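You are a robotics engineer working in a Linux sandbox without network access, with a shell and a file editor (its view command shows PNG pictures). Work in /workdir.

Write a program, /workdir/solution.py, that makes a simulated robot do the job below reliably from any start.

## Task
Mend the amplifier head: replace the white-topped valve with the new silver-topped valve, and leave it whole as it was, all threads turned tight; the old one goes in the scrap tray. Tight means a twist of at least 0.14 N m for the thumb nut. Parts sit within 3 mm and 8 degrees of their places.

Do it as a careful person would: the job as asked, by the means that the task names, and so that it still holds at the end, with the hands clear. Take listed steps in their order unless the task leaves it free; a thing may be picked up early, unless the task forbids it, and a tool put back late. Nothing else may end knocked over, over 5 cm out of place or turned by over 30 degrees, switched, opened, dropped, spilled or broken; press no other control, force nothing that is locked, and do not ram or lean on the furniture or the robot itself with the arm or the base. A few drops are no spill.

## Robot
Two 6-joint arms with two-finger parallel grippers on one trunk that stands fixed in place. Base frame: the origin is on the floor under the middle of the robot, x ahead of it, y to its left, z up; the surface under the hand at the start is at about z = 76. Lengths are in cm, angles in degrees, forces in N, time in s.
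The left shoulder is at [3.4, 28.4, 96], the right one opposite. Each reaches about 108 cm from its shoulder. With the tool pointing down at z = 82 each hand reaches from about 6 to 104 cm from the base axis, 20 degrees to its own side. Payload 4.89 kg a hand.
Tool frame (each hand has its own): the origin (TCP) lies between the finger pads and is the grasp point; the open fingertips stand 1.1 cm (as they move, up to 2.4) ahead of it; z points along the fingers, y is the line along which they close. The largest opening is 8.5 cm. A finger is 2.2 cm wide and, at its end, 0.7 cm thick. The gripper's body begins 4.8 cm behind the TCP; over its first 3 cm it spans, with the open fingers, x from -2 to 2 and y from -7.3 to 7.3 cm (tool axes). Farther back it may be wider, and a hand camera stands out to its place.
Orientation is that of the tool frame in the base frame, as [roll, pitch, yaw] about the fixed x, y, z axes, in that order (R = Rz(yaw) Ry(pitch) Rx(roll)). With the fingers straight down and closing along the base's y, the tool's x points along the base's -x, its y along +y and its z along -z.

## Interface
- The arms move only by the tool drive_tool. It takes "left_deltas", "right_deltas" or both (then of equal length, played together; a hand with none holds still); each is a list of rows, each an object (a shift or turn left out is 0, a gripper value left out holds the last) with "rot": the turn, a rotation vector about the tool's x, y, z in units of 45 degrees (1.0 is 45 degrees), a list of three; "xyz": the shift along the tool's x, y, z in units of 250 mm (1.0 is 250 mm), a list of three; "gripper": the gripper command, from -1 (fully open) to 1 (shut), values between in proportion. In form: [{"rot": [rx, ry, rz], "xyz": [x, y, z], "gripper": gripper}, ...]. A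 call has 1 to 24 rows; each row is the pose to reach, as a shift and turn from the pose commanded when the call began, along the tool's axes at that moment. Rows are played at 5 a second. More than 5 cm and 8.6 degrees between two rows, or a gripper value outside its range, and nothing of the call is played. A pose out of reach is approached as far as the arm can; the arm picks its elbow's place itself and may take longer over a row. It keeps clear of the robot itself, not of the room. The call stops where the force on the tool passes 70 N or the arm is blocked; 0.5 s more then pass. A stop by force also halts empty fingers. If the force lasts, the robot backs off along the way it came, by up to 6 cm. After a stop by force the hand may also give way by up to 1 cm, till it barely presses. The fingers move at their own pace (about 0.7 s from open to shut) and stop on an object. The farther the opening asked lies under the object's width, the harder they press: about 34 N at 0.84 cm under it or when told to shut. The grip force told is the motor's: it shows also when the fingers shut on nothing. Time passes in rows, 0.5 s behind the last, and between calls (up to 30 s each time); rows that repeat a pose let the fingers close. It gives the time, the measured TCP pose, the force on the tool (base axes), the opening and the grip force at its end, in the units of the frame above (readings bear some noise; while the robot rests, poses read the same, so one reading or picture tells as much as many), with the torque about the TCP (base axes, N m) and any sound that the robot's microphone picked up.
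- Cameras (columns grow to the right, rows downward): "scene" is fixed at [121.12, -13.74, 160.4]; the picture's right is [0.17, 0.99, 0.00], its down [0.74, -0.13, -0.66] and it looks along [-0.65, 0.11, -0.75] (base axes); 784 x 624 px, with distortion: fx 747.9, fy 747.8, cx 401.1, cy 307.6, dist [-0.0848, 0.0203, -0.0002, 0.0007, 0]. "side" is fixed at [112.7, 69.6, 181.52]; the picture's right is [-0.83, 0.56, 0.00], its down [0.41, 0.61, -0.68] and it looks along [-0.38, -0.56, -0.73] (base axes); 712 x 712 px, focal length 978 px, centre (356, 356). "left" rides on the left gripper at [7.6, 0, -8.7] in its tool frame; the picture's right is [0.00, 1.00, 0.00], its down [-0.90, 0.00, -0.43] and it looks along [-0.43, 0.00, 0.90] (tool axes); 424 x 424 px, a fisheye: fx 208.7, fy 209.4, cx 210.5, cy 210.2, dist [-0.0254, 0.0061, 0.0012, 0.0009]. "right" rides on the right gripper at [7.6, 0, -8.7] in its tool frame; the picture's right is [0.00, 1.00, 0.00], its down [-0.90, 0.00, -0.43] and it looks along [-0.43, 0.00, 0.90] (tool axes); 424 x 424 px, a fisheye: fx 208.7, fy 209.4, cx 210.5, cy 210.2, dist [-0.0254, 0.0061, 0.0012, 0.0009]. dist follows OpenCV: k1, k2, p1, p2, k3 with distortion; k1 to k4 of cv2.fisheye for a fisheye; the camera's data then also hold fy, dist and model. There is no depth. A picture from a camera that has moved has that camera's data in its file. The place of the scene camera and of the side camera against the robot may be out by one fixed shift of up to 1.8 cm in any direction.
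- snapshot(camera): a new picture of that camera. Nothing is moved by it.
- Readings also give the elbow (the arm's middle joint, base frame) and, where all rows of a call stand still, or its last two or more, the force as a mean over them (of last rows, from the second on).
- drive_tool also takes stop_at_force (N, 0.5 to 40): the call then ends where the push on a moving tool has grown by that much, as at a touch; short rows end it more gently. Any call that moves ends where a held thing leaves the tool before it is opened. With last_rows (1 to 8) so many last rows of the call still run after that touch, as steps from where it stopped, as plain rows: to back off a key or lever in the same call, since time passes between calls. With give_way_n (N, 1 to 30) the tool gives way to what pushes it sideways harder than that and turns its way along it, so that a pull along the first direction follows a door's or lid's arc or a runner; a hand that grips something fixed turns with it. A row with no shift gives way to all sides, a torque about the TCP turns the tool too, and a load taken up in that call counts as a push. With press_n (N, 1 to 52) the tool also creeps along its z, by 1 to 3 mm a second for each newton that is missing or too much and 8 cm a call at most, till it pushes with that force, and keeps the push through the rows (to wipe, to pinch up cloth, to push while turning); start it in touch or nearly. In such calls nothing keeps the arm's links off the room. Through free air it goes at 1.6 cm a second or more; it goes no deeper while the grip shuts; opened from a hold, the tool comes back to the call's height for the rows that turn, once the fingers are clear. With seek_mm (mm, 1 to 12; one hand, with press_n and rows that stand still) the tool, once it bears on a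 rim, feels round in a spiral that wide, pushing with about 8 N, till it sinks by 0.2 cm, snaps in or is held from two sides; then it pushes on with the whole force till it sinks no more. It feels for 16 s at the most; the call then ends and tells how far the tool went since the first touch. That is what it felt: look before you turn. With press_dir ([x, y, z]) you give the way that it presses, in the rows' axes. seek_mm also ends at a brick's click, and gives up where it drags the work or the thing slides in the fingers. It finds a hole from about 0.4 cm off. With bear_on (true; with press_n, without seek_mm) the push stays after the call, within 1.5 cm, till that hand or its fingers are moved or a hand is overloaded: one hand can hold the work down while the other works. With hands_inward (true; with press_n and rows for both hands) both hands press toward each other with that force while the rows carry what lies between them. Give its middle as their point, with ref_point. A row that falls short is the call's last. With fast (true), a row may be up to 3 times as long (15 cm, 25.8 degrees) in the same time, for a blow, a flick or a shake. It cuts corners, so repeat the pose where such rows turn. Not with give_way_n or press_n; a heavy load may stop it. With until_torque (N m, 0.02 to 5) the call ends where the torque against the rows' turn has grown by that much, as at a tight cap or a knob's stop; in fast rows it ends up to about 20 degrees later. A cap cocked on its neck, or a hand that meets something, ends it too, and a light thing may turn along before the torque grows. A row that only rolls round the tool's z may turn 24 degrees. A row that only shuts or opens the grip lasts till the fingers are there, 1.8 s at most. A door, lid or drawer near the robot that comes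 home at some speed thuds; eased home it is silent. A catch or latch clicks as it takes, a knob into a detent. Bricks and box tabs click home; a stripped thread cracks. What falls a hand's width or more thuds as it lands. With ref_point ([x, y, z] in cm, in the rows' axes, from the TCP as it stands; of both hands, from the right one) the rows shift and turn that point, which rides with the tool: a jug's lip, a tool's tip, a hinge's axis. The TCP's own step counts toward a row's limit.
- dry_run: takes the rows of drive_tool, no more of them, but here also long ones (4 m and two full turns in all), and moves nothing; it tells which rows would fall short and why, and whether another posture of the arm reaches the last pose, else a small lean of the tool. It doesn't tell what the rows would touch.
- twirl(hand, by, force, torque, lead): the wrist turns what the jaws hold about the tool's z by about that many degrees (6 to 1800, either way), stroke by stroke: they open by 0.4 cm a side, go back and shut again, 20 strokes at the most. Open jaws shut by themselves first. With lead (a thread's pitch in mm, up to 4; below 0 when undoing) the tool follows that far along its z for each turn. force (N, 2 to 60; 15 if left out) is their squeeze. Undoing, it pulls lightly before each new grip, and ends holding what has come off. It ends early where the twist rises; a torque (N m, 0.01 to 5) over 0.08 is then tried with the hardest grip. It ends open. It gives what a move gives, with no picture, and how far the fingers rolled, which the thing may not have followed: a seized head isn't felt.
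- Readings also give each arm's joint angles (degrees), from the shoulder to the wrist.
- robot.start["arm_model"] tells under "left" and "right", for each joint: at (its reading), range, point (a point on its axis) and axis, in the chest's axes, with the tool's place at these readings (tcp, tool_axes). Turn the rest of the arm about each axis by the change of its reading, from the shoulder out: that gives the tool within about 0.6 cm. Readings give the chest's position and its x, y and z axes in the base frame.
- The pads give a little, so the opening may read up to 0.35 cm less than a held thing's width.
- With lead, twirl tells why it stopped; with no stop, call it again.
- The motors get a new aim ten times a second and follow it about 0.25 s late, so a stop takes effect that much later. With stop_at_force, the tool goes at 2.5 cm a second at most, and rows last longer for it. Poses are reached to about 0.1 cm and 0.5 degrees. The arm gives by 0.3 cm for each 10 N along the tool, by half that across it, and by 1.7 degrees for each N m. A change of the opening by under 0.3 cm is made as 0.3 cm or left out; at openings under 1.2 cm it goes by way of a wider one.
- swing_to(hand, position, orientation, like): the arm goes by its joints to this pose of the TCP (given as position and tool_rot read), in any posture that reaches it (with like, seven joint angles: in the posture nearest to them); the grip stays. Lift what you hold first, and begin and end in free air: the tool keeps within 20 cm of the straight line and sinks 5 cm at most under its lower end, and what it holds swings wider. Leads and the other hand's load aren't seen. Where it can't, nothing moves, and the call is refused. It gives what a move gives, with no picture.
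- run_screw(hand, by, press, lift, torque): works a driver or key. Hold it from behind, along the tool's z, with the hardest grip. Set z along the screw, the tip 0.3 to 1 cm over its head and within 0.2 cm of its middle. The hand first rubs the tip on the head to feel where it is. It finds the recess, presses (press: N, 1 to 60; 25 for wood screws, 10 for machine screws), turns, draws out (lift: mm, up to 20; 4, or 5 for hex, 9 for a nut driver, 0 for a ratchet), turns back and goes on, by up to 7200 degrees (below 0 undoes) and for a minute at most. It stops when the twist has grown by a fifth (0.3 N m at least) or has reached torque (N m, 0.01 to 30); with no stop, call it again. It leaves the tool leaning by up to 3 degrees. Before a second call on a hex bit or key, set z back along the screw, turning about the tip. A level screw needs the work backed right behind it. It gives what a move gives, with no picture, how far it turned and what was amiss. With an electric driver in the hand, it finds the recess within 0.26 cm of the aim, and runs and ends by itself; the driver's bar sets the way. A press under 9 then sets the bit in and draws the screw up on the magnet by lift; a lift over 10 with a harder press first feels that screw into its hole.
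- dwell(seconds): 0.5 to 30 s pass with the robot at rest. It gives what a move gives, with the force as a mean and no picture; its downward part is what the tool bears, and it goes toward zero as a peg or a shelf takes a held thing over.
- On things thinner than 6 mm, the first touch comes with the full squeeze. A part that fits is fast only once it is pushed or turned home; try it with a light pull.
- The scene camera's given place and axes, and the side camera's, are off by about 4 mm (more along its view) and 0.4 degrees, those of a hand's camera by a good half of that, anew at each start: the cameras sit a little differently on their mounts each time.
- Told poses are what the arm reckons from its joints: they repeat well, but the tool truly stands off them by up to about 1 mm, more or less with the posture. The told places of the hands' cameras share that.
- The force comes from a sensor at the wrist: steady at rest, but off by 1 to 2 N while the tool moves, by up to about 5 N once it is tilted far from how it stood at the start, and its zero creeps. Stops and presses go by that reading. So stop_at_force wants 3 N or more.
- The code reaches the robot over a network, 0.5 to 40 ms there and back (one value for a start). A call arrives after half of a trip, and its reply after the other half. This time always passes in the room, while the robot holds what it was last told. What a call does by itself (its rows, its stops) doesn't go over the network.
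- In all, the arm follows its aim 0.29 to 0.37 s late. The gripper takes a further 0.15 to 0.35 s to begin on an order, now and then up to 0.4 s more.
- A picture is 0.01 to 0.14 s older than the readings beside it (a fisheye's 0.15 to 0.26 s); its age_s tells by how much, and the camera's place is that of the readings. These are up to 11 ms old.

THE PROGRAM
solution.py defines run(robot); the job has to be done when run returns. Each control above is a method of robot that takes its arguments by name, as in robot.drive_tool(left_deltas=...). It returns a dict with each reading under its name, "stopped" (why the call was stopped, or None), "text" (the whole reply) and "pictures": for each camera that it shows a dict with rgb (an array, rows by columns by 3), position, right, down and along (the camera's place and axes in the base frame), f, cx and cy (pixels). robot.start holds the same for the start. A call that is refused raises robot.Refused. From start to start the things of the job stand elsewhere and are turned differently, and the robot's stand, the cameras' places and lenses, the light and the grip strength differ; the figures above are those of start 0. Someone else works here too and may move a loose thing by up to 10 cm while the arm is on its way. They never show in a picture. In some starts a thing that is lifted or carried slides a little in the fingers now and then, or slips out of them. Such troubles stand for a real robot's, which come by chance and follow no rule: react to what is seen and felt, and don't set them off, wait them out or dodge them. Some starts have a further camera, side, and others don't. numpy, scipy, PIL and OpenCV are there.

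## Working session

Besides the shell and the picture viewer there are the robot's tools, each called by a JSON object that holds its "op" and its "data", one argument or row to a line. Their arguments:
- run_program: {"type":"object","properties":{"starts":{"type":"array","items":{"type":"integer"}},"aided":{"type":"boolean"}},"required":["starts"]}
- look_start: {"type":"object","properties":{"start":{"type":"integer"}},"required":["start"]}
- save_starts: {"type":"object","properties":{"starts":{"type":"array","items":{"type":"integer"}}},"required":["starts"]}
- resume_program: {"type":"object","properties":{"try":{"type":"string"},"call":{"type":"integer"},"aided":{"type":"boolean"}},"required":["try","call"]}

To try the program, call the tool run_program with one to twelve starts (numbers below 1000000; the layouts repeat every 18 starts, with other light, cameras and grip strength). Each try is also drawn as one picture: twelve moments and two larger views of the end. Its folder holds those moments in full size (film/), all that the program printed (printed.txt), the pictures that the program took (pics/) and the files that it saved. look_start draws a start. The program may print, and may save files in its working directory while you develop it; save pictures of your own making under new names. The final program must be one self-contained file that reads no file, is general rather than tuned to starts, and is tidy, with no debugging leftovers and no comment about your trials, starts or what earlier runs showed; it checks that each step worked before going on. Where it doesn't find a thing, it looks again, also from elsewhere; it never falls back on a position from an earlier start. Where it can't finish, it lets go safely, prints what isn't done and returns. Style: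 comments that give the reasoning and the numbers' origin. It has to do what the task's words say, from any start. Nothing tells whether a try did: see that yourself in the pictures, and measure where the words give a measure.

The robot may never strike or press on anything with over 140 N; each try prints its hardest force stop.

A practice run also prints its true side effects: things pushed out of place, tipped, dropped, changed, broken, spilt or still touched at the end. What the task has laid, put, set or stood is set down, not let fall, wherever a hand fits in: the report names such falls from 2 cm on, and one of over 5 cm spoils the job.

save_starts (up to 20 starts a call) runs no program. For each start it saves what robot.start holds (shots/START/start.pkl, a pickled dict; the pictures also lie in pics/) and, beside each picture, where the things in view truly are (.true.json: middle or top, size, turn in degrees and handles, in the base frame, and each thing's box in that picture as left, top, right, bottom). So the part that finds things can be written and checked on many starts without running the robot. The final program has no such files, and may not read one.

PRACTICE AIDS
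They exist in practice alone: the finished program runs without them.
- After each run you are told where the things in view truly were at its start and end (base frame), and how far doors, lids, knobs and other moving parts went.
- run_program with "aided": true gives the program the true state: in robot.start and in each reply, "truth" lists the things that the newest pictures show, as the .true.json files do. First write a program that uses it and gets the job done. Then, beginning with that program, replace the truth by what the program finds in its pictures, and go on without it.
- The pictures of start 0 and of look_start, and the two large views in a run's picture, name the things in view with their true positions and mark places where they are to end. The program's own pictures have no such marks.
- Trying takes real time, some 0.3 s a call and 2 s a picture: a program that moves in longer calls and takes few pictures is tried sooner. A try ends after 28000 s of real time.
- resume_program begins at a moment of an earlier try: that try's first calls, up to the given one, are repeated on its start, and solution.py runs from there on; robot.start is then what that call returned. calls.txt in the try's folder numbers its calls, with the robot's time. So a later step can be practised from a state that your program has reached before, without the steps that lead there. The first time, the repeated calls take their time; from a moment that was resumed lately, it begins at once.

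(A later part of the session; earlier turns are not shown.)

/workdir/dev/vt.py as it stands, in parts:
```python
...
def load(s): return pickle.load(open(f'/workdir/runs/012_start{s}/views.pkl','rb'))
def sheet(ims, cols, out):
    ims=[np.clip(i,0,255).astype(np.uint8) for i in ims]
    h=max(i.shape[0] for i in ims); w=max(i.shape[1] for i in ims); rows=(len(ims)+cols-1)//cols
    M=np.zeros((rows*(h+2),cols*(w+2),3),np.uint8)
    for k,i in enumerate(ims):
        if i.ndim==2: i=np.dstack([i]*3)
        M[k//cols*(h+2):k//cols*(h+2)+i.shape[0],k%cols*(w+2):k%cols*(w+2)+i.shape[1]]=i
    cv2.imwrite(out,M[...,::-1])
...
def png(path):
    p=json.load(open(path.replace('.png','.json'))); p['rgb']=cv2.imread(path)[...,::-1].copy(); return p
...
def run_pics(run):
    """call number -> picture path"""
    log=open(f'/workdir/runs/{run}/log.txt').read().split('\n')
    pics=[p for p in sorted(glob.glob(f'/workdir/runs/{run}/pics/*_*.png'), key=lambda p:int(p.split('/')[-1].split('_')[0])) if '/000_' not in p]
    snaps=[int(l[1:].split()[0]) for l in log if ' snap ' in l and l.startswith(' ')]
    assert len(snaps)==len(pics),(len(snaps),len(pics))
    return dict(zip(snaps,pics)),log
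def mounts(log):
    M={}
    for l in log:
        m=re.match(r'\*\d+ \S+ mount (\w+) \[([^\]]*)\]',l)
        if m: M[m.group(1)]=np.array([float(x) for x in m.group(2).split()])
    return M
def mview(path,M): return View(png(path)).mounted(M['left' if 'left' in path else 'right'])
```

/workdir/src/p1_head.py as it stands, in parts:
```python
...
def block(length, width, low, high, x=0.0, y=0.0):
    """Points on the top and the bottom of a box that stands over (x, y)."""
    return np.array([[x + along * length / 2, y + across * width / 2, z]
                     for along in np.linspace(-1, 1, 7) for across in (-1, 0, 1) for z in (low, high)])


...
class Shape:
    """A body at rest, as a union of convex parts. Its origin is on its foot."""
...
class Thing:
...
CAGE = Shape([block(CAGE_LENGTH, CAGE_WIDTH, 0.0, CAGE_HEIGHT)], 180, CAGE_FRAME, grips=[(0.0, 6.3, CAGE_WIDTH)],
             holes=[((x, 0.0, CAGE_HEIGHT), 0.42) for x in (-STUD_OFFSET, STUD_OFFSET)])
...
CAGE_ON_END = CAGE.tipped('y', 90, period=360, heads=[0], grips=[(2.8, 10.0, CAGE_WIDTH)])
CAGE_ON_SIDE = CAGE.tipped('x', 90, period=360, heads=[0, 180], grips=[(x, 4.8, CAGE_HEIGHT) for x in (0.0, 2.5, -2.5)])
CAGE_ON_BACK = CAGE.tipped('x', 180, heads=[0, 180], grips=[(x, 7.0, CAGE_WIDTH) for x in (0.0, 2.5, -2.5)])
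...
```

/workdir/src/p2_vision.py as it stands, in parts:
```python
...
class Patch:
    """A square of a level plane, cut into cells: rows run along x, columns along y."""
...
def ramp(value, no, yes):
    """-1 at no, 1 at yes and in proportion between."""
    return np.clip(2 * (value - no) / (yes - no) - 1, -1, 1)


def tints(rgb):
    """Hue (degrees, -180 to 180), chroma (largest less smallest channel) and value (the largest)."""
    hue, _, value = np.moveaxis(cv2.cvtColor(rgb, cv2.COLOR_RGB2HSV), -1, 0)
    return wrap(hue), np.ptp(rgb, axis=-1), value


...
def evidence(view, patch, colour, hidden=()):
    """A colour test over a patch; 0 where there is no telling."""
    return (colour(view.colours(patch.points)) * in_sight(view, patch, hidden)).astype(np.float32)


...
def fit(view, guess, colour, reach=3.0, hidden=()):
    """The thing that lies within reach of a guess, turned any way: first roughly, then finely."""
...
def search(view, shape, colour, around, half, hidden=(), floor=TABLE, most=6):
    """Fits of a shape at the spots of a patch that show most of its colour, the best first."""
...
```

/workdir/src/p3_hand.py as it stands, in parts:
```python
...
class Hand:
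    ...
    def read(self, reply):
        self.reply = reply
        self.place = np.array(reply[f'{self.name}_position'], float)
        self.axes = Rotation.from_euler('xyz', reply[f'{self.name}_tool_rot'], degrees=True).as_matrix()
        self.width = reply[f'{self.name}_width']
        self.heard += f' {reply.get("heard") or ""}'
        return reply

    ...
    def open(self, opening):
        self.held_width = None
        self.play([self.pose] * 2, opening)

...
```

```bash
cd /workdir; cat src/p6_job.py; cat dev/build.sh dev/pre.py dev/vt.py dev/sub.py; ls dev runs | head -120
```

```text
# ------------------------------------------------------------------------------------------ job

NUT_GRIP = 2.55           # the TCP over a gripped nut's foot
LEAD_IN = 0.57            # a loose nut sinks so far onto its stud before the thread takes it
TIGHT = 0.22              # N m; half as much again as the task's 0.14
LAYING_LEAN = 60.0        # the most that the hand can lean and stay clear of the bench


class Job(Handling):

    def __init__(self, robot):
        super().__init__(robot)
        self.nut_height = {}      # by hand: how the tight nut and the seated cage felt at first
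        self.cage_height = {}
        self.socket_end = None    # the end of the amp (-1 or 1) whose valve is to be swapped

    def feel_height(self, hand, z, opening, yaw=0.0):
        """Rest the fingertips, one each side of the hand's stud, on what is near height z; returns the TCP's height."""
        pose = hand.unwound(Pose(at_height(hand.stud, z + fingertip(opening)), yaw))
        self.use(hand).travel(pose.shifted(UP * 2.0), opening, height=self.low_road(hand, pose))
        hand.open(opening)
        if not hand.feel(pose.shifted(-UP * 0.8), step=0.15):
            return -np.inf
        hand.press(4)
        return hand.place[2]

    @staticmethod
    def low_road(hand, pose):
        """The height for the way to a pose: no need to go up if the hand is over it already."""
        return TRAVEL_HEIGHT if gap(hand.pose.place, pose.place) > 1 else pose.place[2] + 2.0

    # ---- the nuts

    def spin(self, hand, strokes, way):
        """Run a loose nut along its thread in long light strokes; way is 1 to undo and -1 to do up.

        The light grip slips before it could strain the thread. It ends early where the nut resists.
        """
        arm = hand.wrist(hand.pose)[0]
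        for _ in range(strokes):
            start = Pose(at_height(hand.stud, hand.pose.place[2]), arm - 150 * way)
            hand.open(3.2)
            hand.move(replace(start, yaw=hand.pose.yaw))
            hand.follow(hand.line(hand.pose, start, 1.0, roll_step=22))
            hand.play([start] * 2, 2 * NUT_RADIUS - 0.3)
            end = replace(start, yaw=arm + 150 * way).shifted(UP * way * THREAD_PITCH_MM / 10 * 300 / 360)
            stopped = hand.follow(hand.line(start, end, 1.0, roll_step=22), until_torque=0.08)
            if stopped and 'left the tool' not in stopped:       # so light a grip can pass for none
                break

    def grip_nut_at(self, hand, foot):
        """Bring the open fingers round the nut on the hand's stud, whose foot is at this height."""
        pose = Pose(at_height(hand.stud, foot + NUT_GRIP), hand.pose.yaw)
        hand.open(3.6)
        hand.move(pose.shifted(UP * 0.5))
        hand.true_up()
        hand.move(pose)

    def nut_off(self, hand):
        self.nut_height[hand] = self.feel_height(hand, NUT_TOP, 1.3)
        dbg('nut felt', self.nut_height[hand]) #dbg
        if self.nut_height[hand] == -np.inf:
            raise Trouble(f'the {hand.name} nut is not felt where it was seen')
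        hand.move(hand.pose.shifted(UP * 1.0))
        self.grip_nut_at(hand, CAGE_TOP)
        hand.twirl(-120)
        self.spin(hand, 6, 1)             # five turns of the six that it takes; twirl feels the end
        self.take_nut_off(hand)

    def take_nut_off(self, hand):
        """Undo the nut between the fingers and lay it on the transformer beside it, a short way from its stud."""
        if not any('come off' in hand.twirl(-900)[0] for _ in range(4)):
            raise Trouble(f'the {hand.name} nut does not come off')
        name, transformer = f'{hand.name} nut', self.things[f'{hand.name} transformer']
        shelf = Thing(NUT, at_height(transformer.place, transformer.top), self.amp.yaw)

        def goal(hold):
            return self.in_place_of(hold, shelf)

        hold = Hold(hand, name, Thing(NUT, hand.place - UP * NUT_GRIP), replace(hand.pose, lean=0.0), 2 * NUT_RADIUS)
        try:
            hand.grasp(hold.width)
            if not (move := self.plan([hold], goal)):
                raise Trouble(f'there is no way to put the {name} down')
            self.shift(*move)
        except Lost:
            dbg('again', name) #dbg
            self.forget(name)
            self.bring(name, goal, self.set_down, [0])

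    def nut_on(self, hand):
        on_tip = Thing(NUT, at_height(hand.stud, STUD_TOP))
        self.bring(f'{hand.name} nut', lambda hold: self.in_place_of(hold, on_tip) if hold.hand is hand else [],
                   self.screw_down, [0])

    def screw_down(self, hold, on_tip):
        hand = hold.hand
        hand.true_up()
        hand.feel(on_tip.shifted(-UP * 1.2), step=0.15)
        dbg('nut touch', hand.place - on_tip.place) #dbg
        if hand.place[2] > on_tip.place[2] - LEAD_IN + 0.2:
            hand.press(6, seek_mm=4)
            dbg('nut seek', hand.place - on_tip.place) #dbg
        self.last_seen[hold.name] = hand.stud
        self.grip_nut_at(hand, STUD_TOP - LEAD_IN)
        hand.twirl(280, torque=TIGHT)
        if hand.width < hold.width:
            raise Lost('the nut has not stayed on its stud')
        self.spin(hand, 5, -1)
        # It is tight when a fresh stroke meets the torque at once, and straight when it is as low as it was.
        tight = any('torque' in why and rolled < 30 for why, rolled in (hand.twirl(900, torque=TIGHT) for _ in range(6)))
        hand.open(3.6)
        hand.move(hand.pose.shifted(UP * 2.5))
        high = self.feel_height(hand, NUT_TOP, 1.3) - self.nut_height[hand]
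        dbg('nut done', tight, high) #dbg
        hand.move(hand.pose.shifted(UP * 1.0))
        if high == -np.inf:
            raise Lost('the nut has not stayed on its stud')
        if not tight or high > 0.15:
            self.grip_nut_at(hand, CAGE_TOP + high)
            self.take_nut_off(hand)
            raise Lost('the nut did not run down its thread')
        self.things[hold.name] = Thing(NUT, hand.stud)

    # ---- the cage

    def feel_cage(self, hand):
        return self.feel_height(hand, CAGE_TOP, 3.0, self.amp.yaw)

    def cage_off(self):
        for hand in self.hands:
            self.cage_height[hand] = self.feel_cage(hand)
        dbg('cage felt', list(self.cage_height.values())) #dbg
        self.things['old valve'], self.things['kept valve'] = (self.socket(self.right, end) for end in (-1, 1))
        self.bring('cage', self.on_bench(self.amp.point([0, -11, 0])), self.set_down, seated=True)

    def cage_on(self):
        self.bring('cage', lambda hold: self.in_place_of(hold, self.cage_seat(hold.hand)), self.seat_cage)

    def seat_cage(self, hold, seat):
        hand = hold.hand
        if hand.feel(seat.shifted(UP * 3.0), step=0.5):
            self.set_aside(hold)
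            raise Lost('the cage does not go over the valves')
        hand.true_up()
        hand.feel(seat.shifted(-UP * 0.8), step=0.15)
        dbg('cage touch', hand.place - seat.place) #dbg
        if hand.place[2] > seat.place[2] + 0.7:      # its lid is on the studs' tips
            hand.press(10, seek_mm=5)
            dbg('cage seek', hand.place - seat.place) #dbg
        hand.release(hold.opening)
        self.things['cage'] = self.cage_seat(hand)
        dbg_truth('cage', self.things['cage'], hand) #dbg
        if not any(all([self.cage_is_down(other) for other in self.hands]) for _ in range(3)):
            raise Lost('the cage does not sit down')

    def cage_is_down(self, hand):
        """Whether the cage is down at this hand's stud. If it rides on the stud's shoulder, rub it about."""
        high = self.feel_cage(hand) - self.cage_height[hand]
        dbg('cage end', hand.name, high) #dbg
        if high > 0.1:
            star = [hand.pose.shifted(0.3 * heading(155 * k)) for k in range(7) for _ in range(3)]
            hand.press(5, star + [hand.pose] * 3)
            dbg('rubbed', hand.place[2] - self.cage_height[hand]) #dbg
        return abs(high) <= 0.1

    # ---- the swap

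    def socket(self, hand, end):
        """A valve seated at one end of the amp, as a hand reckons it."""
        seat = self.cage_seat(hand)
        return Thing(STANDING_VALVE, at_height(seat.point([end * SOCKET_OFFSET, 0, 0]), VALVE_TOP - VALVE_LENGTH), seat.yaw)

    def find_white_top(self):
        hand = self.nearer_hand(self.amp.place)
        for yaw in (0, 30, -30):
            view = self.look_at(self.amp.place, yaw, TRAVEL_HEIGHT)
            white = {end: whiteness(view, self.socket(hand, end)) for end in (-1, 1)}
            dbg('white', white) #dbg
            if max(white.values()) > 2 * min(white.values()):
                return max(white, key=white.get)
        raise Trouble('neither valve shows a white top')

    def old_valve_out(self):
        self.socket_end = self.find_white_top()
        hand = self.nearer_hand(self.find('tray').place)
        self.things['old valve'], self.things['kept valve'] = (self.socket(hand, end * self.socket_end) for end in (1, -1))
        # Taken with the hand leaning back, it lies nearly flat once the hand leans forward.
        self.bring('old valve', self.into_tray, self.lay_in_tray, sorted(LEANS), seated=True)

    def into_tray(self, hold):
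        tipped = LAYING_LEAN - hold.pose.lean if hold.thing.shape is STANDING_VALVE else 0.0
        spot = at_height(self.things['tray'].place, TRAY_FLOOR)
        return self.roomiest(hold, [hold.onto(spot, turned, tipped) for turned in range(0, 360, 15)])

    def lay_in_tray(self, hold, pose):
        tray = self.things['tray']
        seen = fit(hold.hand.look(), tray, is_yellow, 12.0, self.screens('tray', TABLE))
        dbg('tray from the hand', tray.place, seen.place, seen.yaw, seen.score) #dbg
        if seen.score > KINDS['tray'].least and gap(seen.place, tray.place) > 2.0:      # it has been moved
            self.things['tray'] = seen
            pose = next(iter(self.into_tray(hold)), pose)
            self.carry(hold, pose)
        self.set_down(hold, pose)
        self.things.pop('old valve', None)
        view = self.look_at(self.things['tray'].place)
        dbg_truth('old valve', tray) #dbg
        if filled_area(view, self.things['tray']) < 8.0:     # a valve covers 20 cm2, but its glass mirrors the tray
            raise Lost('the old valve is not in the tray')

    def new_valve_in(self):
        self.bring('new valve', lambda hold: self.in_place_of(hold, self.socket(hold.hand, self.socket_end)), self.push_home)

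    def push_home(self, hold, seat):
        hand = hold.hand
        hand.move(seat.shifted(UP * 2.0))
        hand.true_up()
        hand.heard = ''
        hand.feel(seat.shifted(-UP * 0.8), step=0.15)
        dbg('valve touch', hand.place - seat.place) #dbg
        for _ in range(2):
            if hand.place[2] > seat.place[2] + 0.5:  # its pins are on the socket's rim
                hand.press(10, seek_mm=5)
                dbg('valve seek', hand.place - seat.place) #dbg
            hand.press(29, [hand.pose] * 10)         # the firmest push fits take 30 N
            dbg('valve pushed', hand.place - seat.place, hand.heard.strip()) #dbg
            if 'snap' in hand.heard:
                break
        else:
            self.set_aside(hold)
            raise Lost('the new valve does not snap in')
        hand.move(hand.pose.shifted(UP * 0.05))
        hand.release(hold.opening)
        self.things['new valve'] = self.socket(hand, self.socket_end)
        dbg_truth('new valve', self.things['new valve'], hand) #dbg
        if 'pop' in hand.heard.split('snap')[-1]:
            raise Lost('the new valve has come loose again')

    # ---- all of it

    def steps(self):
        return [('find the amplifier', self.survey),
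                ('find the new valve', lambda: self.find('new valve')),
                ('undo the left nut', lambda: self.nut_off(self.left)),
                ('undo the right nut', lambda: self.nut_off(self.right)),
                ('take the cage off', self.cage_off),
                ('put the old valve in the scrap tray', self.old_valve_out),
                ('push the new valve home', self.new_valve_in),
                ('put the cage on', self.cage_on),
                ('tighten the left nut', lambda: self.nut_on(self.left)),
                ('tighten the right nut', lambda: self.nut_on(self.right))]

    def stand_back(self):
        for hand in self.hands:
            with contextlib.suppress(Trouble, hand.robot.Refused):
                hand.let_go()
            with contextlib.suppress(Trouble, hand.robot.Refused):
                hand.travel(hand.rest)


def run(robot):
    dbg_start(robot) #dbg
    job = Job(robot)
    steps = job.steps()
    try:
        while steps:
            dbg('STEP', steps[0][0]) #dbg
            steps[0][1]()
            del steps[0]
        print('Done: the new valve is home, the old one is in the tray, and both nuts are tight.')
    except (Trouble, robot.Refused) as trouble:
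        dbg_fail() #dbg
        print(f'Stopped because {trouble}. Not done: {"; ".join(words for words, _ in steps)}.')
    except Exception: dbg_fail(); print('BUG') #dbg
    job.stand_back()
    dbg_end(job) #dbg
#!/bin/bash
# build.sh dev|final
cd /workdir
if [ "$1" = final ]; then cat src/p[1-6]*.py | grep -v '#dbg' > solution.py; else cat src/p[1-6]*.py src/dbg.py $2 > solution.py; fi
python3 -m py_compile solution.py && wc -l solution.py

def boot(robot):
    dbg_start(robot)
    if 'arm_model' not in robot.start: robot.start['arm_model']=pickle.load(open('/workdir/shots/0/start.pkl','rb'))['arm_model']
    robot.start.setdefault('chest position',[0,0,96]); robot.start.setdefault('truth',[])
    return Job(robot)
def show(robot, tag, names=('thumb',), cam='scene'):
    robot.snapshot(camera=cam)
    print(tag,[(t['name'][:7],np.array(t['centre']),t['yaw'],t['tilt']) for t in _D['truth'] if t['name'].startswith(names)])
import sys,pickle,glob,json
exec(open('/workdir/src/p1_head.py').read()); exec(open('/workdir/src/p2_vision.py').read())
np.set_printoptions(precision=2,suppress=True,linewidth=200)
def load(s): return pickle.load(open(f'/workdir/runs/012_start{s}/views.pkl','rb'))
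def sheet(ims, cols, out):
    ims=[np.clip(i,0,255).astype(np.uint8) for i in ims]
    h=max(i.shape[0] for i in ims); w=max(i.shape[1] for i in ims); rows=(len(ims)+cols-1)//cols
    M=np.zeros((rows*(h+2),cols*(w+2),3),np.uint8)
    for k,i in enumerate(ims):
        if i.ndim==2: i=np.dstack([i]*3)
        M[k//cols*(h+2):k//cols*(h+2)+i.shape[0],k%cols*(w+2):k%cols*(w+2)+i.shape[1]]=i
    cv2.imwrite(out,M[...,::-1])
def truths(D):
    T={}
    for v in D:
        for t in v['truth']:
            n=t['name']
            if n=='silver-topped valve' and t['tilt']>45: n='new'
            T.setdefault(n,t)
    return T
def png(path):
    p=json.load(open(path.replace('.png','.json'))); p['rgb']=cv2.imread(path)[...,::-1].copy(); return p
import re
def run_pics(run):
    """call number -> picture path"""
    log=open(f'/workdir/runs/{run}/log.txt').read().split('\n')
    pics=[p for p in sorted(glob.glob(f'/workdir/runs/{run}/pics/*_*.png'), key=lambda p:int(p.split('/')[-1].split('_')[0])) if '/000_' not in p]
    snaps=[int(l[1:].split()[0]) for l in log if ' snap ' in l and l.startswith(' ')]
    assert len(snaps)==len(pics),(len(snaps),len(pics))
    return dict(zip(snaps,pics)),log
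def mounts(log):
    M={}
    for l in log:
        m=re.match(r'\*\d+ \S+ mount (\w+) \[([^\]]*)\]',l)
        if m: M[m.group(1)]=np.array([float(x) for x in m.group(2).split()])
    return M
def mview(path,M): return View(png(path)).mounted(M['left' if 'left' in path else 'right'])
def sub(p, *pairs):
    s=open(p).read()
    for a,b in pairs:
        assert s.count(a)==1,(s.count(a),a)
        s=s.replace(a,b)
    open(p,'w').write(s)
dev:
build.sh
c1.png
c2.png
cam.py
crop.py
e1.py
e2.py
e3.py
e4.py
e5.py
e6.py
e7.py
e8.py
e9.py
lib0.py
ls.py
m1.png
m2.png
mont.py
mounts.pkl
nutdata.py
pre.py
sheet.py
short.sh
sub.py
vt.py
x1.py
x2.py

runs:
002_start0
003_start0
004_start0
005_start0
006_start0
007_start0
008_start0
009_start0
010_start0
011_start0
012_start0
012_start1
012_start10
012_start11
012_start2
012_start3
012_start4
012_start5
012_start6
012_start7
012_start8
012_start9
013_start0
013_start1
013_start3
013_start4
014_start0
014_start1
014_start3
014_start4
015_start10
015_start11
015_start12
015_start13
015_start14
015_start2
015_start3
015_start5
015_start6
015_start7
015_start8
015_start9
016_start7
017_start7
018_start7
019_start7
020_start7
021_start5
022_start0
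023_start7
024_start5
025_start0
025_start11
025_start7
```

View /workdir/start0/pics/000_scene.png

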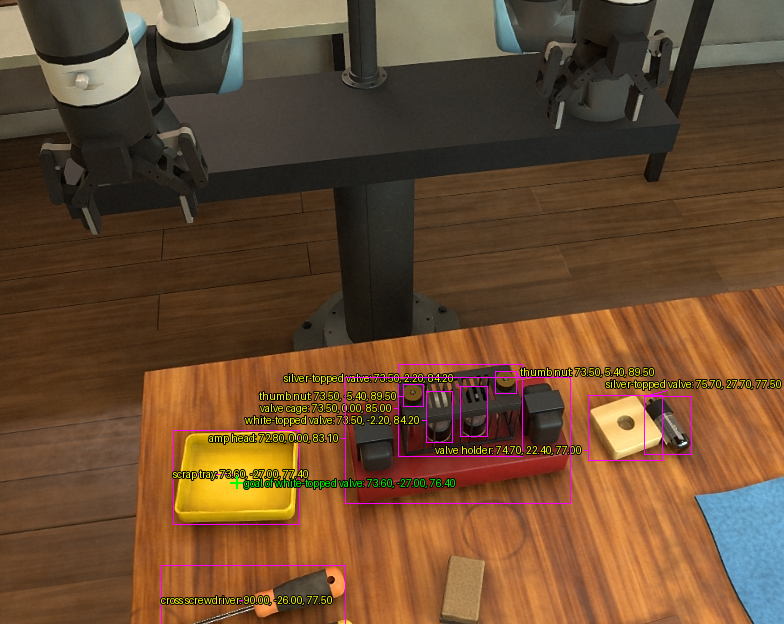

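```bash
cd /workdir; grep '^[*!+]' runs/025_start7/log.txt | grep -v "whiteness\|fingers rolled" | cut -c1-230 | tail -60; cat shots/0/*scene*.true.json 2>/dev/null | head -5; ls shots/0 shots/0/pics
```

```text
*208 [461] confirm TRAY (([ 69.76 -28.87  76.  ] 92.13 0.86) ([ 69.78 -28.82  76.  ] 92.30 0.87))
*208 [461]   truth tray [ 69.77 -28.84  76.  ] 92.21 (([ 69.6 -28.9  77.4] -87.00 0))
+214 [472]    held grasp white-to [-0.12 -0.07  0.  ] w=2.85 yaw -90 tilt 0 hand 90 -24
*214 [472] carry old valve right [63.62 -2.79 87.27] -> [ 69.76 -31.85  79.28] -90.10 60.00 lowest max 83.20 38
!215 [474] r 4x [63.62 -2.79 88.77] 90 -24 err [-0.04  0.02  0.08] o=None w=2.85 gf=37.8 f=[0.4, 0.3, -0.1] m=0.0  heard=pop 
+219 [484]    held carried white-to [0.03 0.04 0.29] w=2.85 yaw 93 tilt 84 hand -90 60
*221 [485] tray from the hand [ 69.77 -28.84  76.  ] [ 69.71 -29.01  76.  ] 92.33 0.54
*223 [490] set down [ 0.01  0.08 -0.08]
*230 [501]   truth old valve [ 69.77 -28.84  76.  ] 92.21 (([ 69.2 -29.2  78. ] -174.00 92))
*230 [501] STEP push the new valve home
*234 [510] take new valve [53.43 23.18 76.  ] 247.65 -> [53.55 23.2  76.  ] 248.12 0.74 left -112.35 45.00
*234 [510]   truth new valve [53.55 23.2  76.  ] 248.12 (([53.4 23.  77.5] 172.00 92))
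+239 [518]    held grasp silver-t [-0.15 -0.27 -0.1 ] w=2.75 yaw 169 tilt 92 hand -112 45
*239 [518] carry new valve left [52.68 21.03 78.69] -> [60.92 19.01 82.34] -112.35 -45.00 lowest max 80.32 14
+243 [524]    held carried silver-t [-0.6 -1.6 -0.1] w=2.75 yaw 84 tilt 16 hand -112 -45
*245 [530] set down [ 0.04 -0.01  0.17]
*252 [538] find new valve ((LYING_VALVE [74.38 15.96 76.  ] 82.92 0.69) (STANDING_VALVE [71.5  15.32 76.  ] 0.00 0.70) (STANDING_VALVE [72.28 18.75 76.  ] 0.00 0.54) (LYING_VALVE [64.72 12.29 86.1 ] 338.56 0.45))
*260 [558] confirm LYING_VALVE (([74.68 15.92 76.  ] 78.45 0.74) ([74.43 15.91 76.  ] 82.15 0.75))
*260 [558] confirm STANDING_VALVE (([74.57 13.57 76.  ] 0.00 0.70) ([74.15 15.31 76.  ] 0.00 0.73))
*260 [558]   truth new valve [74.56 15.92 76.  ] 80.30 (([74.6 15.9 77.6] 159.00 92))
*264 [569] take new valve [74.56 15.92 76.  ] 80.30 -> [74.46 15.69 76.  ] 82.05 0.79 left 80.30 45.00
*264 [569]   truth new valve [74.46 15.69 76.  ] 82.05 (([74.6 15.9 77.6] 159.00 92))
+269 [576]    held grasp silver-t [ 0.14  0.23 -0.1 ] w=2.75 yaw 160 tilt 93 hand 82 45
*269 [576] carry new valve left [74.78 18.01 78.69] -> [73.16 17.2  82.34] -39.70 -45.00 lowest max 80.07 23
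+273 [584]    held carried silver-t [ 0.1  -0.1   0.27] w=2.75 yaw 128 tilt 3 hand -40 -45
*275 [590] set down [ 0.01  0.03 -0.25]
*282 [601] find new valve ((STANDING_VALVE [73.88 16.57 76.  ] 0.00 0.78) (LYING_VALVE [66.  11.7 86.1] 192.07 0.51) (LYING_VALVE [82.07 10.64 84.  ] 300.74 0.49))
*290 [624] confirm LYING_VALVE (([74.3  15.65 76.  ] 309.61 0.37) ([74.26 17.29 76.  ] 243.78 0.37))
*290 [624] confirm STANDING_VALVE (([73.9 16.6 76. ] 0.00 0.80) ([73.81 16.46 76.  ] 0.00 0.81))
*290 [624]   truth new valve [73.85 16.53 76.  ] 0.00 (([73.9 16.5 80. ] 128.00 0))
*293 [630] take new valve [73.85 16.53 76.  ] 0.00 -> [73.95 16.55 76.  ] 0.00 0.78 left 0.00 0
*293 [630]   truth new valve [73.95 16.55 76.  ] 0.00 (([73.9 16.5 80. ] 128.00 0))
+298 [637]    held grasp silver-t [-0.05 -0.05  0.  ] w=2.82 yaw 128 tilt 1 hand 0 0
*298 [637] carry new valve left [73.95 16.55 83.21] -> [63.45 -2.24 87.41] -90.00 0.00 lowest max 82.20 33
+303 [648]    held carried silver-t [ 0.05 -0.06  0.  ] w=2.82 yaw 38 tilt 1 hand -90 0
*305 [652] valve touch [0.03 0.08 0.31]
!306 [655] l 10x [63.48 -2.16 87.72] -90 0 err [ 0.07  0.03 -0.3 ] o=None w=2.82 gf=38.1 f=[-1.7, 5.7, 28.1] m=-0.03 press_n=29 heard=snap 
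*306 [655] valve pushed [0.1  0.11 0.01] snap
*311 [660]   truth new valve [63.45 -2.24 80.2 ] 90.00 (([63.5  2.2 84.2] -90.00 0) ([63.5 -2.2 84.2] 38.00 0))
*311 [660] STEP put the cage on
*315 [667] take cage [78.5  6.  76. ] 29.95 -> [78.51  5.89 76.  ] 29.91 0.78 left 29.95 0
*315 [667]   truth cage [78.51  5.89 76.  ] 29.91 (([78.6  5.9 80. ] -150.00 0))
+320 [675]    held grasp valve ca [ 0.09 -0.09  0.  ] w=5.57 yaw -150 tilt 0 hand 30 0
*320 [675] carry cage left [78.51  5.89 83.5 ] -> [63.45 -0.04 88.5 ] 90.00 0.00 lowest max 91.20 13
!323 [681] l 12x [63.45 -0.04 98.7 ] 90 0 err [ 0.05 -0.04 -0.06] o=None w=0.51 gf=1.7 f=[1.1, 0.4, -0.1] m=0.01  heard=pop stopped in row 12 (left hand)=the held thing left the tool; the commanded pose is now the measured one sto
*323 [681] LOST left [63.5  -0.08 98.64] 0.51
*325 [684]   all ((valve ca [46.3  2.2 78.8] -86.00 90) (silver-t [63.5  2.2 84.2] -90.00 0) (silver-t [63.5 -2.2 84.3] 52.00 0) (thumb nu [65.1 10.5 86.7] 8.00 0) (thumb nu [ 64.7 -10.2  85.7] -157.00 0) (white-to [ 69.2 -29.2  7
*325 [684] again cage it has slipped out of the fingers
*333 [698] find cage ()
*337 [712] find cage ()
*341 [725] find cage ()
*346 [742] find cage ()
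*350 [756] find cage ()
*354 [769] find cage ()
*358 [788] find cage ()
*363 [806] find cage ()
*366 [819] find cage ()
*370 [834] find cage ()
*370 [834] Traceback (most recent call last):
*372 [842] END real 769.24
shots/0:
pics
start.pkl

shots/0/pics:
000_left.json
000_left.png
000_left.true.json
000_right.json
000_right.png
000_right.true.json
000_scene.json
000_scene.png
000_scene.true.json
000_side.json
000_side.png
000_side.true.json
```

```bash
cd /workdir; cat > /tmp/a.py <<'E'
exec(open('dev/vt.py').read())
P,log=run_pics('025_start7'); M=mounts(log)
ks=[k for k in P if k>325][:4]; print(ks)
sheet([png(P[k])['rgb'] for k in ks],2,'dev/m1.png')
E
python3 /tmp/a.py
```

```text
[333, 337, 341, 346]
```

View /workdir/dev/m1.png

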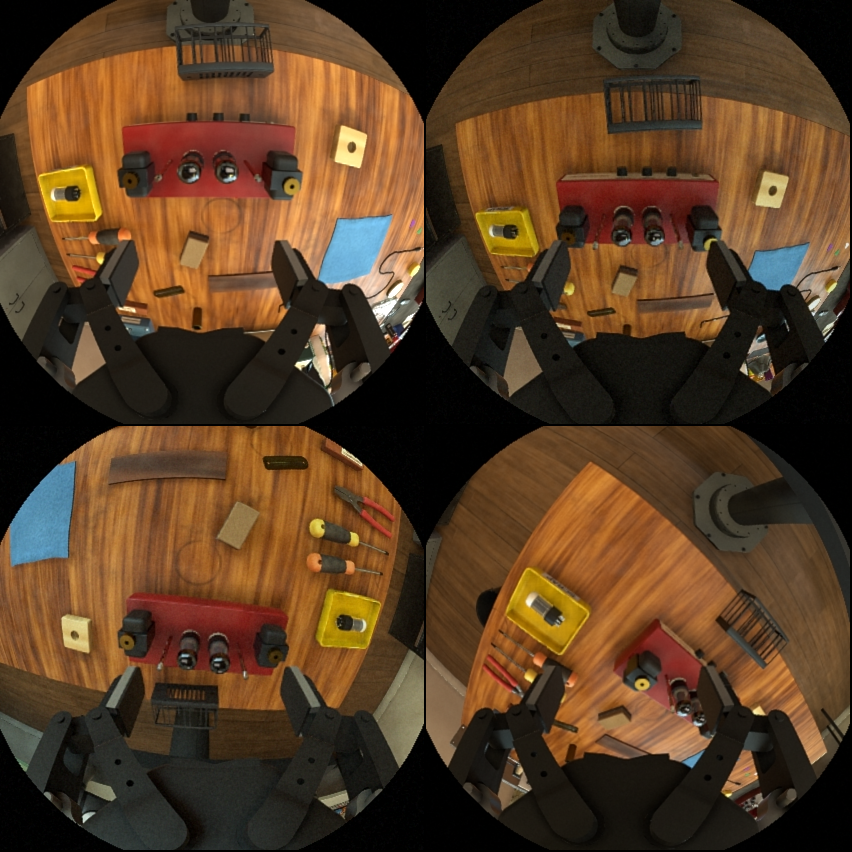

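```bash
cd /workdir; cat > /tmp/a.py <<'E'
exec(open('dev/vt.py').read())
P,log=run_pics('025_start7'); M=mounts(log)
st=pickle.load(open('runs/025_start7/state.pkl','rb'))
things={k:Thing(globals()[s],p,y) for k,(s,p,y) in st['things'].items()}
amp=things['chassis']
hid=[t for k,t in things.items() if k not in('cage','tray','holder') and 'nut' not in k]
edge=[replace(amp, shape=Shape([block(140.0, 50.0, 0.0, 0.0, y=19.5 + 25.0)]))]
def is_black(rgb):
    _,c,v=tints(rgb)
    return np.minimum(ramp(c/(v+10),0.6,0.3), ramp(v,150,100))
ims=[]
for k in [333,337,341,346,350]:
    v=mview(P[k],M)
    for nm,col,h in (('grey+edge',is_grey,hid+edge),('grey',is_grey,hid),('black',is_black,hid)):
        out=[]
        for sh in (CAGE,CAGE_ON_SIDE,CAGE_ON_END,CAGE_ON_BACK):
            r=search(v,sh,col,v.position,24,h)
            f=fit(v,Thing(sh,np.array([46.3,2.2,76])),col,3,h)
            out.append(f"{r[0].place[:2] if r else ''} {r[0].score if r else 0:.2f} | {f.place[:2]} {f.yaw:.0f} {f.score:.2f}")
        print(k,nm,' ;; '.join(out))
        pt=Patch([52,2,80],20,0.2)
        ims.append((evidence(v,pt,col,h)+1)*127)
sheet(ims,6,'dev/m1.png')
E
python3 /tmp/a.py
```

```text
333 grey+edge [49.36  2.61] 0.39 | [49.36  2.61] 94 0.30 ;; [53.04  3.  ] 0.34 | [46.47  2.4 ] 95 0.38 ;; [47.86  4.14] 0.23 | [45.58  0.04] 172 0.20 ;; [47.4   1.92] 0.24 | [47.4   3.09] 90 0.23
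333 grey [43.56  2.33] 0.24 | [43.57  2.31] 91 0.21 ;; [46.46  2.35] 0.26 | [46.48  2.38] 95 0.30 ;; [47.83  3.71] 0.23 | [47.53  4.04] 186 0.19 ;; [44.16 -0.75] 0.18 | [49.69  2.97] 90 0.14
333 black [43.77  1.7 ] 0.27 | [43.74  1.7 ] 90 0.24 ;; [45.65  2.47] 0.25 | [46.42  2.57] 94 0.28 ;; [47.73  3.73] 0.24 | [46.57 -0.45] 89 0.19 ;; [41.5 -0.7] 0.20 | [43.1  -0.73] 178 0.19
337 grey+edge [47.5   2.37] 0.47 | [47.51  2.37] 94 0.47 ;; [46.27  2.19] 0.45 | [46.27  2.19] 94 0.46 ;; [52.01  1.22] 0.20 | [47.07 -0.61] 93 0.37 ;; [47.38  1.81] 0.24 | [47.16  2.76] 93 0.31
337 grey [38.77 -3.28] 0.21 | [47.53  2.37] 94 0.26 ;; [40.03  1.96] 0.10 | [46.27  2.16] 94 0.41 ;; [46.85 -0.45] 0.27 | [46.94  0.72] 93 0.28 ;; [34.48 -0.64] 0.09 | [47.18  2.74] 93 0.24
337 black [38.74 -1.6 ] 0.24 | [43.14  0.09] 4 0.22 ;; [38.85  0.5 ] 0.12 | [46.27  2.4 ] 94 0.44 ;; [52.22  3.71] 0.24 | [46.68  0.76] 95 0.31 ;; [38.98 -0.35] 0.11 | [47.26  2.76] 92 0.23
341 grey+edge [52.33  2.82] 0.33 | [48.75 -1.31] 7 0.22 ;; [94.49 10.83] 0.19 | [46.37  2.39] 96 0.26 ;; [53.2  -0.31] 0.19 | [46.56 -1.34] 4 0.15 ;; [92.84  7.  ] 0.18 | [47.58  2.58] 95 0.22
341 grey [52.35  2.8 ] 0.36 | [48.74 -1.36] 8 0.23 ;; [94.49 10.83] 0.19 | [46.32  2.38] 95 0.27 ;; [53.19 -0.34] 0.21 | [46.65 -0.83] 356 0.18 ;; [92.84  7.  ] 0.18 | [47.55  2.6 ] 94 0.20
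341 black [52.44  2.86] 0.35 | [43.05  0.46] 6 0.28 ;; [87.1  10.36] 0.16 | [45.93  2.61] 93 0.28 ;; [52.76 -0.39] 0.21 | [45.99  0.43] 188 0.26 ;; [92.61  7.82] 0.15 | [47.16  2.76] 93 0.19
346 grey+edge [47.35  1.15] 0.30 | [47.41  1.15] 94 0.28 ;; [46.53  2.18] 0.33 | [46.53  2.18] 94 0.35 ;; [47.54 -4.87] 0.24 | [47.57  2.96] 94 0.26 ;; [47.32  1.23] 0.19 | [47.62  1.22] 95 0.27
346 grey [ 28.96 -12.6 ] 0.18 | [43.35  1.75] 7 0.19 ;; [46.44  2.17] 0.37 | [46.53  2.19] 274 0.42 ;; [46.52 -0.9 ] 0.28 | [46.5  -0.82] 174 0.26 ;; [47.69 -0.5 ] 0.18 | [47.66  1.23] 94 0.16
346 black [ 34.41 -17.22] 0.22 | [43.39  1.97] 4 0.16 ;; [46.61  2.58] 0.31 | [46.62  2.57] 96 0.33 ;; [46.65  1.93] 0.26 | [46.2   1.06] 174 0.26 ;; [47.97 -2.84] 0.13 | [47.5   5.12] 94 0.17
350 grey+edge [47.09  3.71] 0.41 | [47.42  4.48] 93 0.34 ;; [46.07  2.21] 0.38 | [46.08  2.23] 93 0.36 ;; [46.12  5.7 ] 0.35 | [45.99  5.84] 186 0.33 ;; [47.21  2.25] 0.28 | [47.14  4.56] 95 0.24
350 grey [41.77 21.52] 0.18 | [47.51  4.49] 94 0.23 ;; [46.14  2.18] 0.35 | [46.14  2.18] 94 0.40 ;; [47.3   5.09] 0.31 | [45.98  5.84] 186 0.27 ;; [40.95 22.7 ] 0.14 | [47.21  2.28] 94 0.19
350 black [46.59  5.23] 0.26 | [46.59  5.22] 93 0.20 ;; [46.13  2.19] 0.36 | [45.95  2.17] 274 0.40 ;; [47.27  9.26] 0.33 | [45.99  5.84] 186 0.26 ;; [47.18  2.36] 0.18 | [47.12  2.84] 93 0.18
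```

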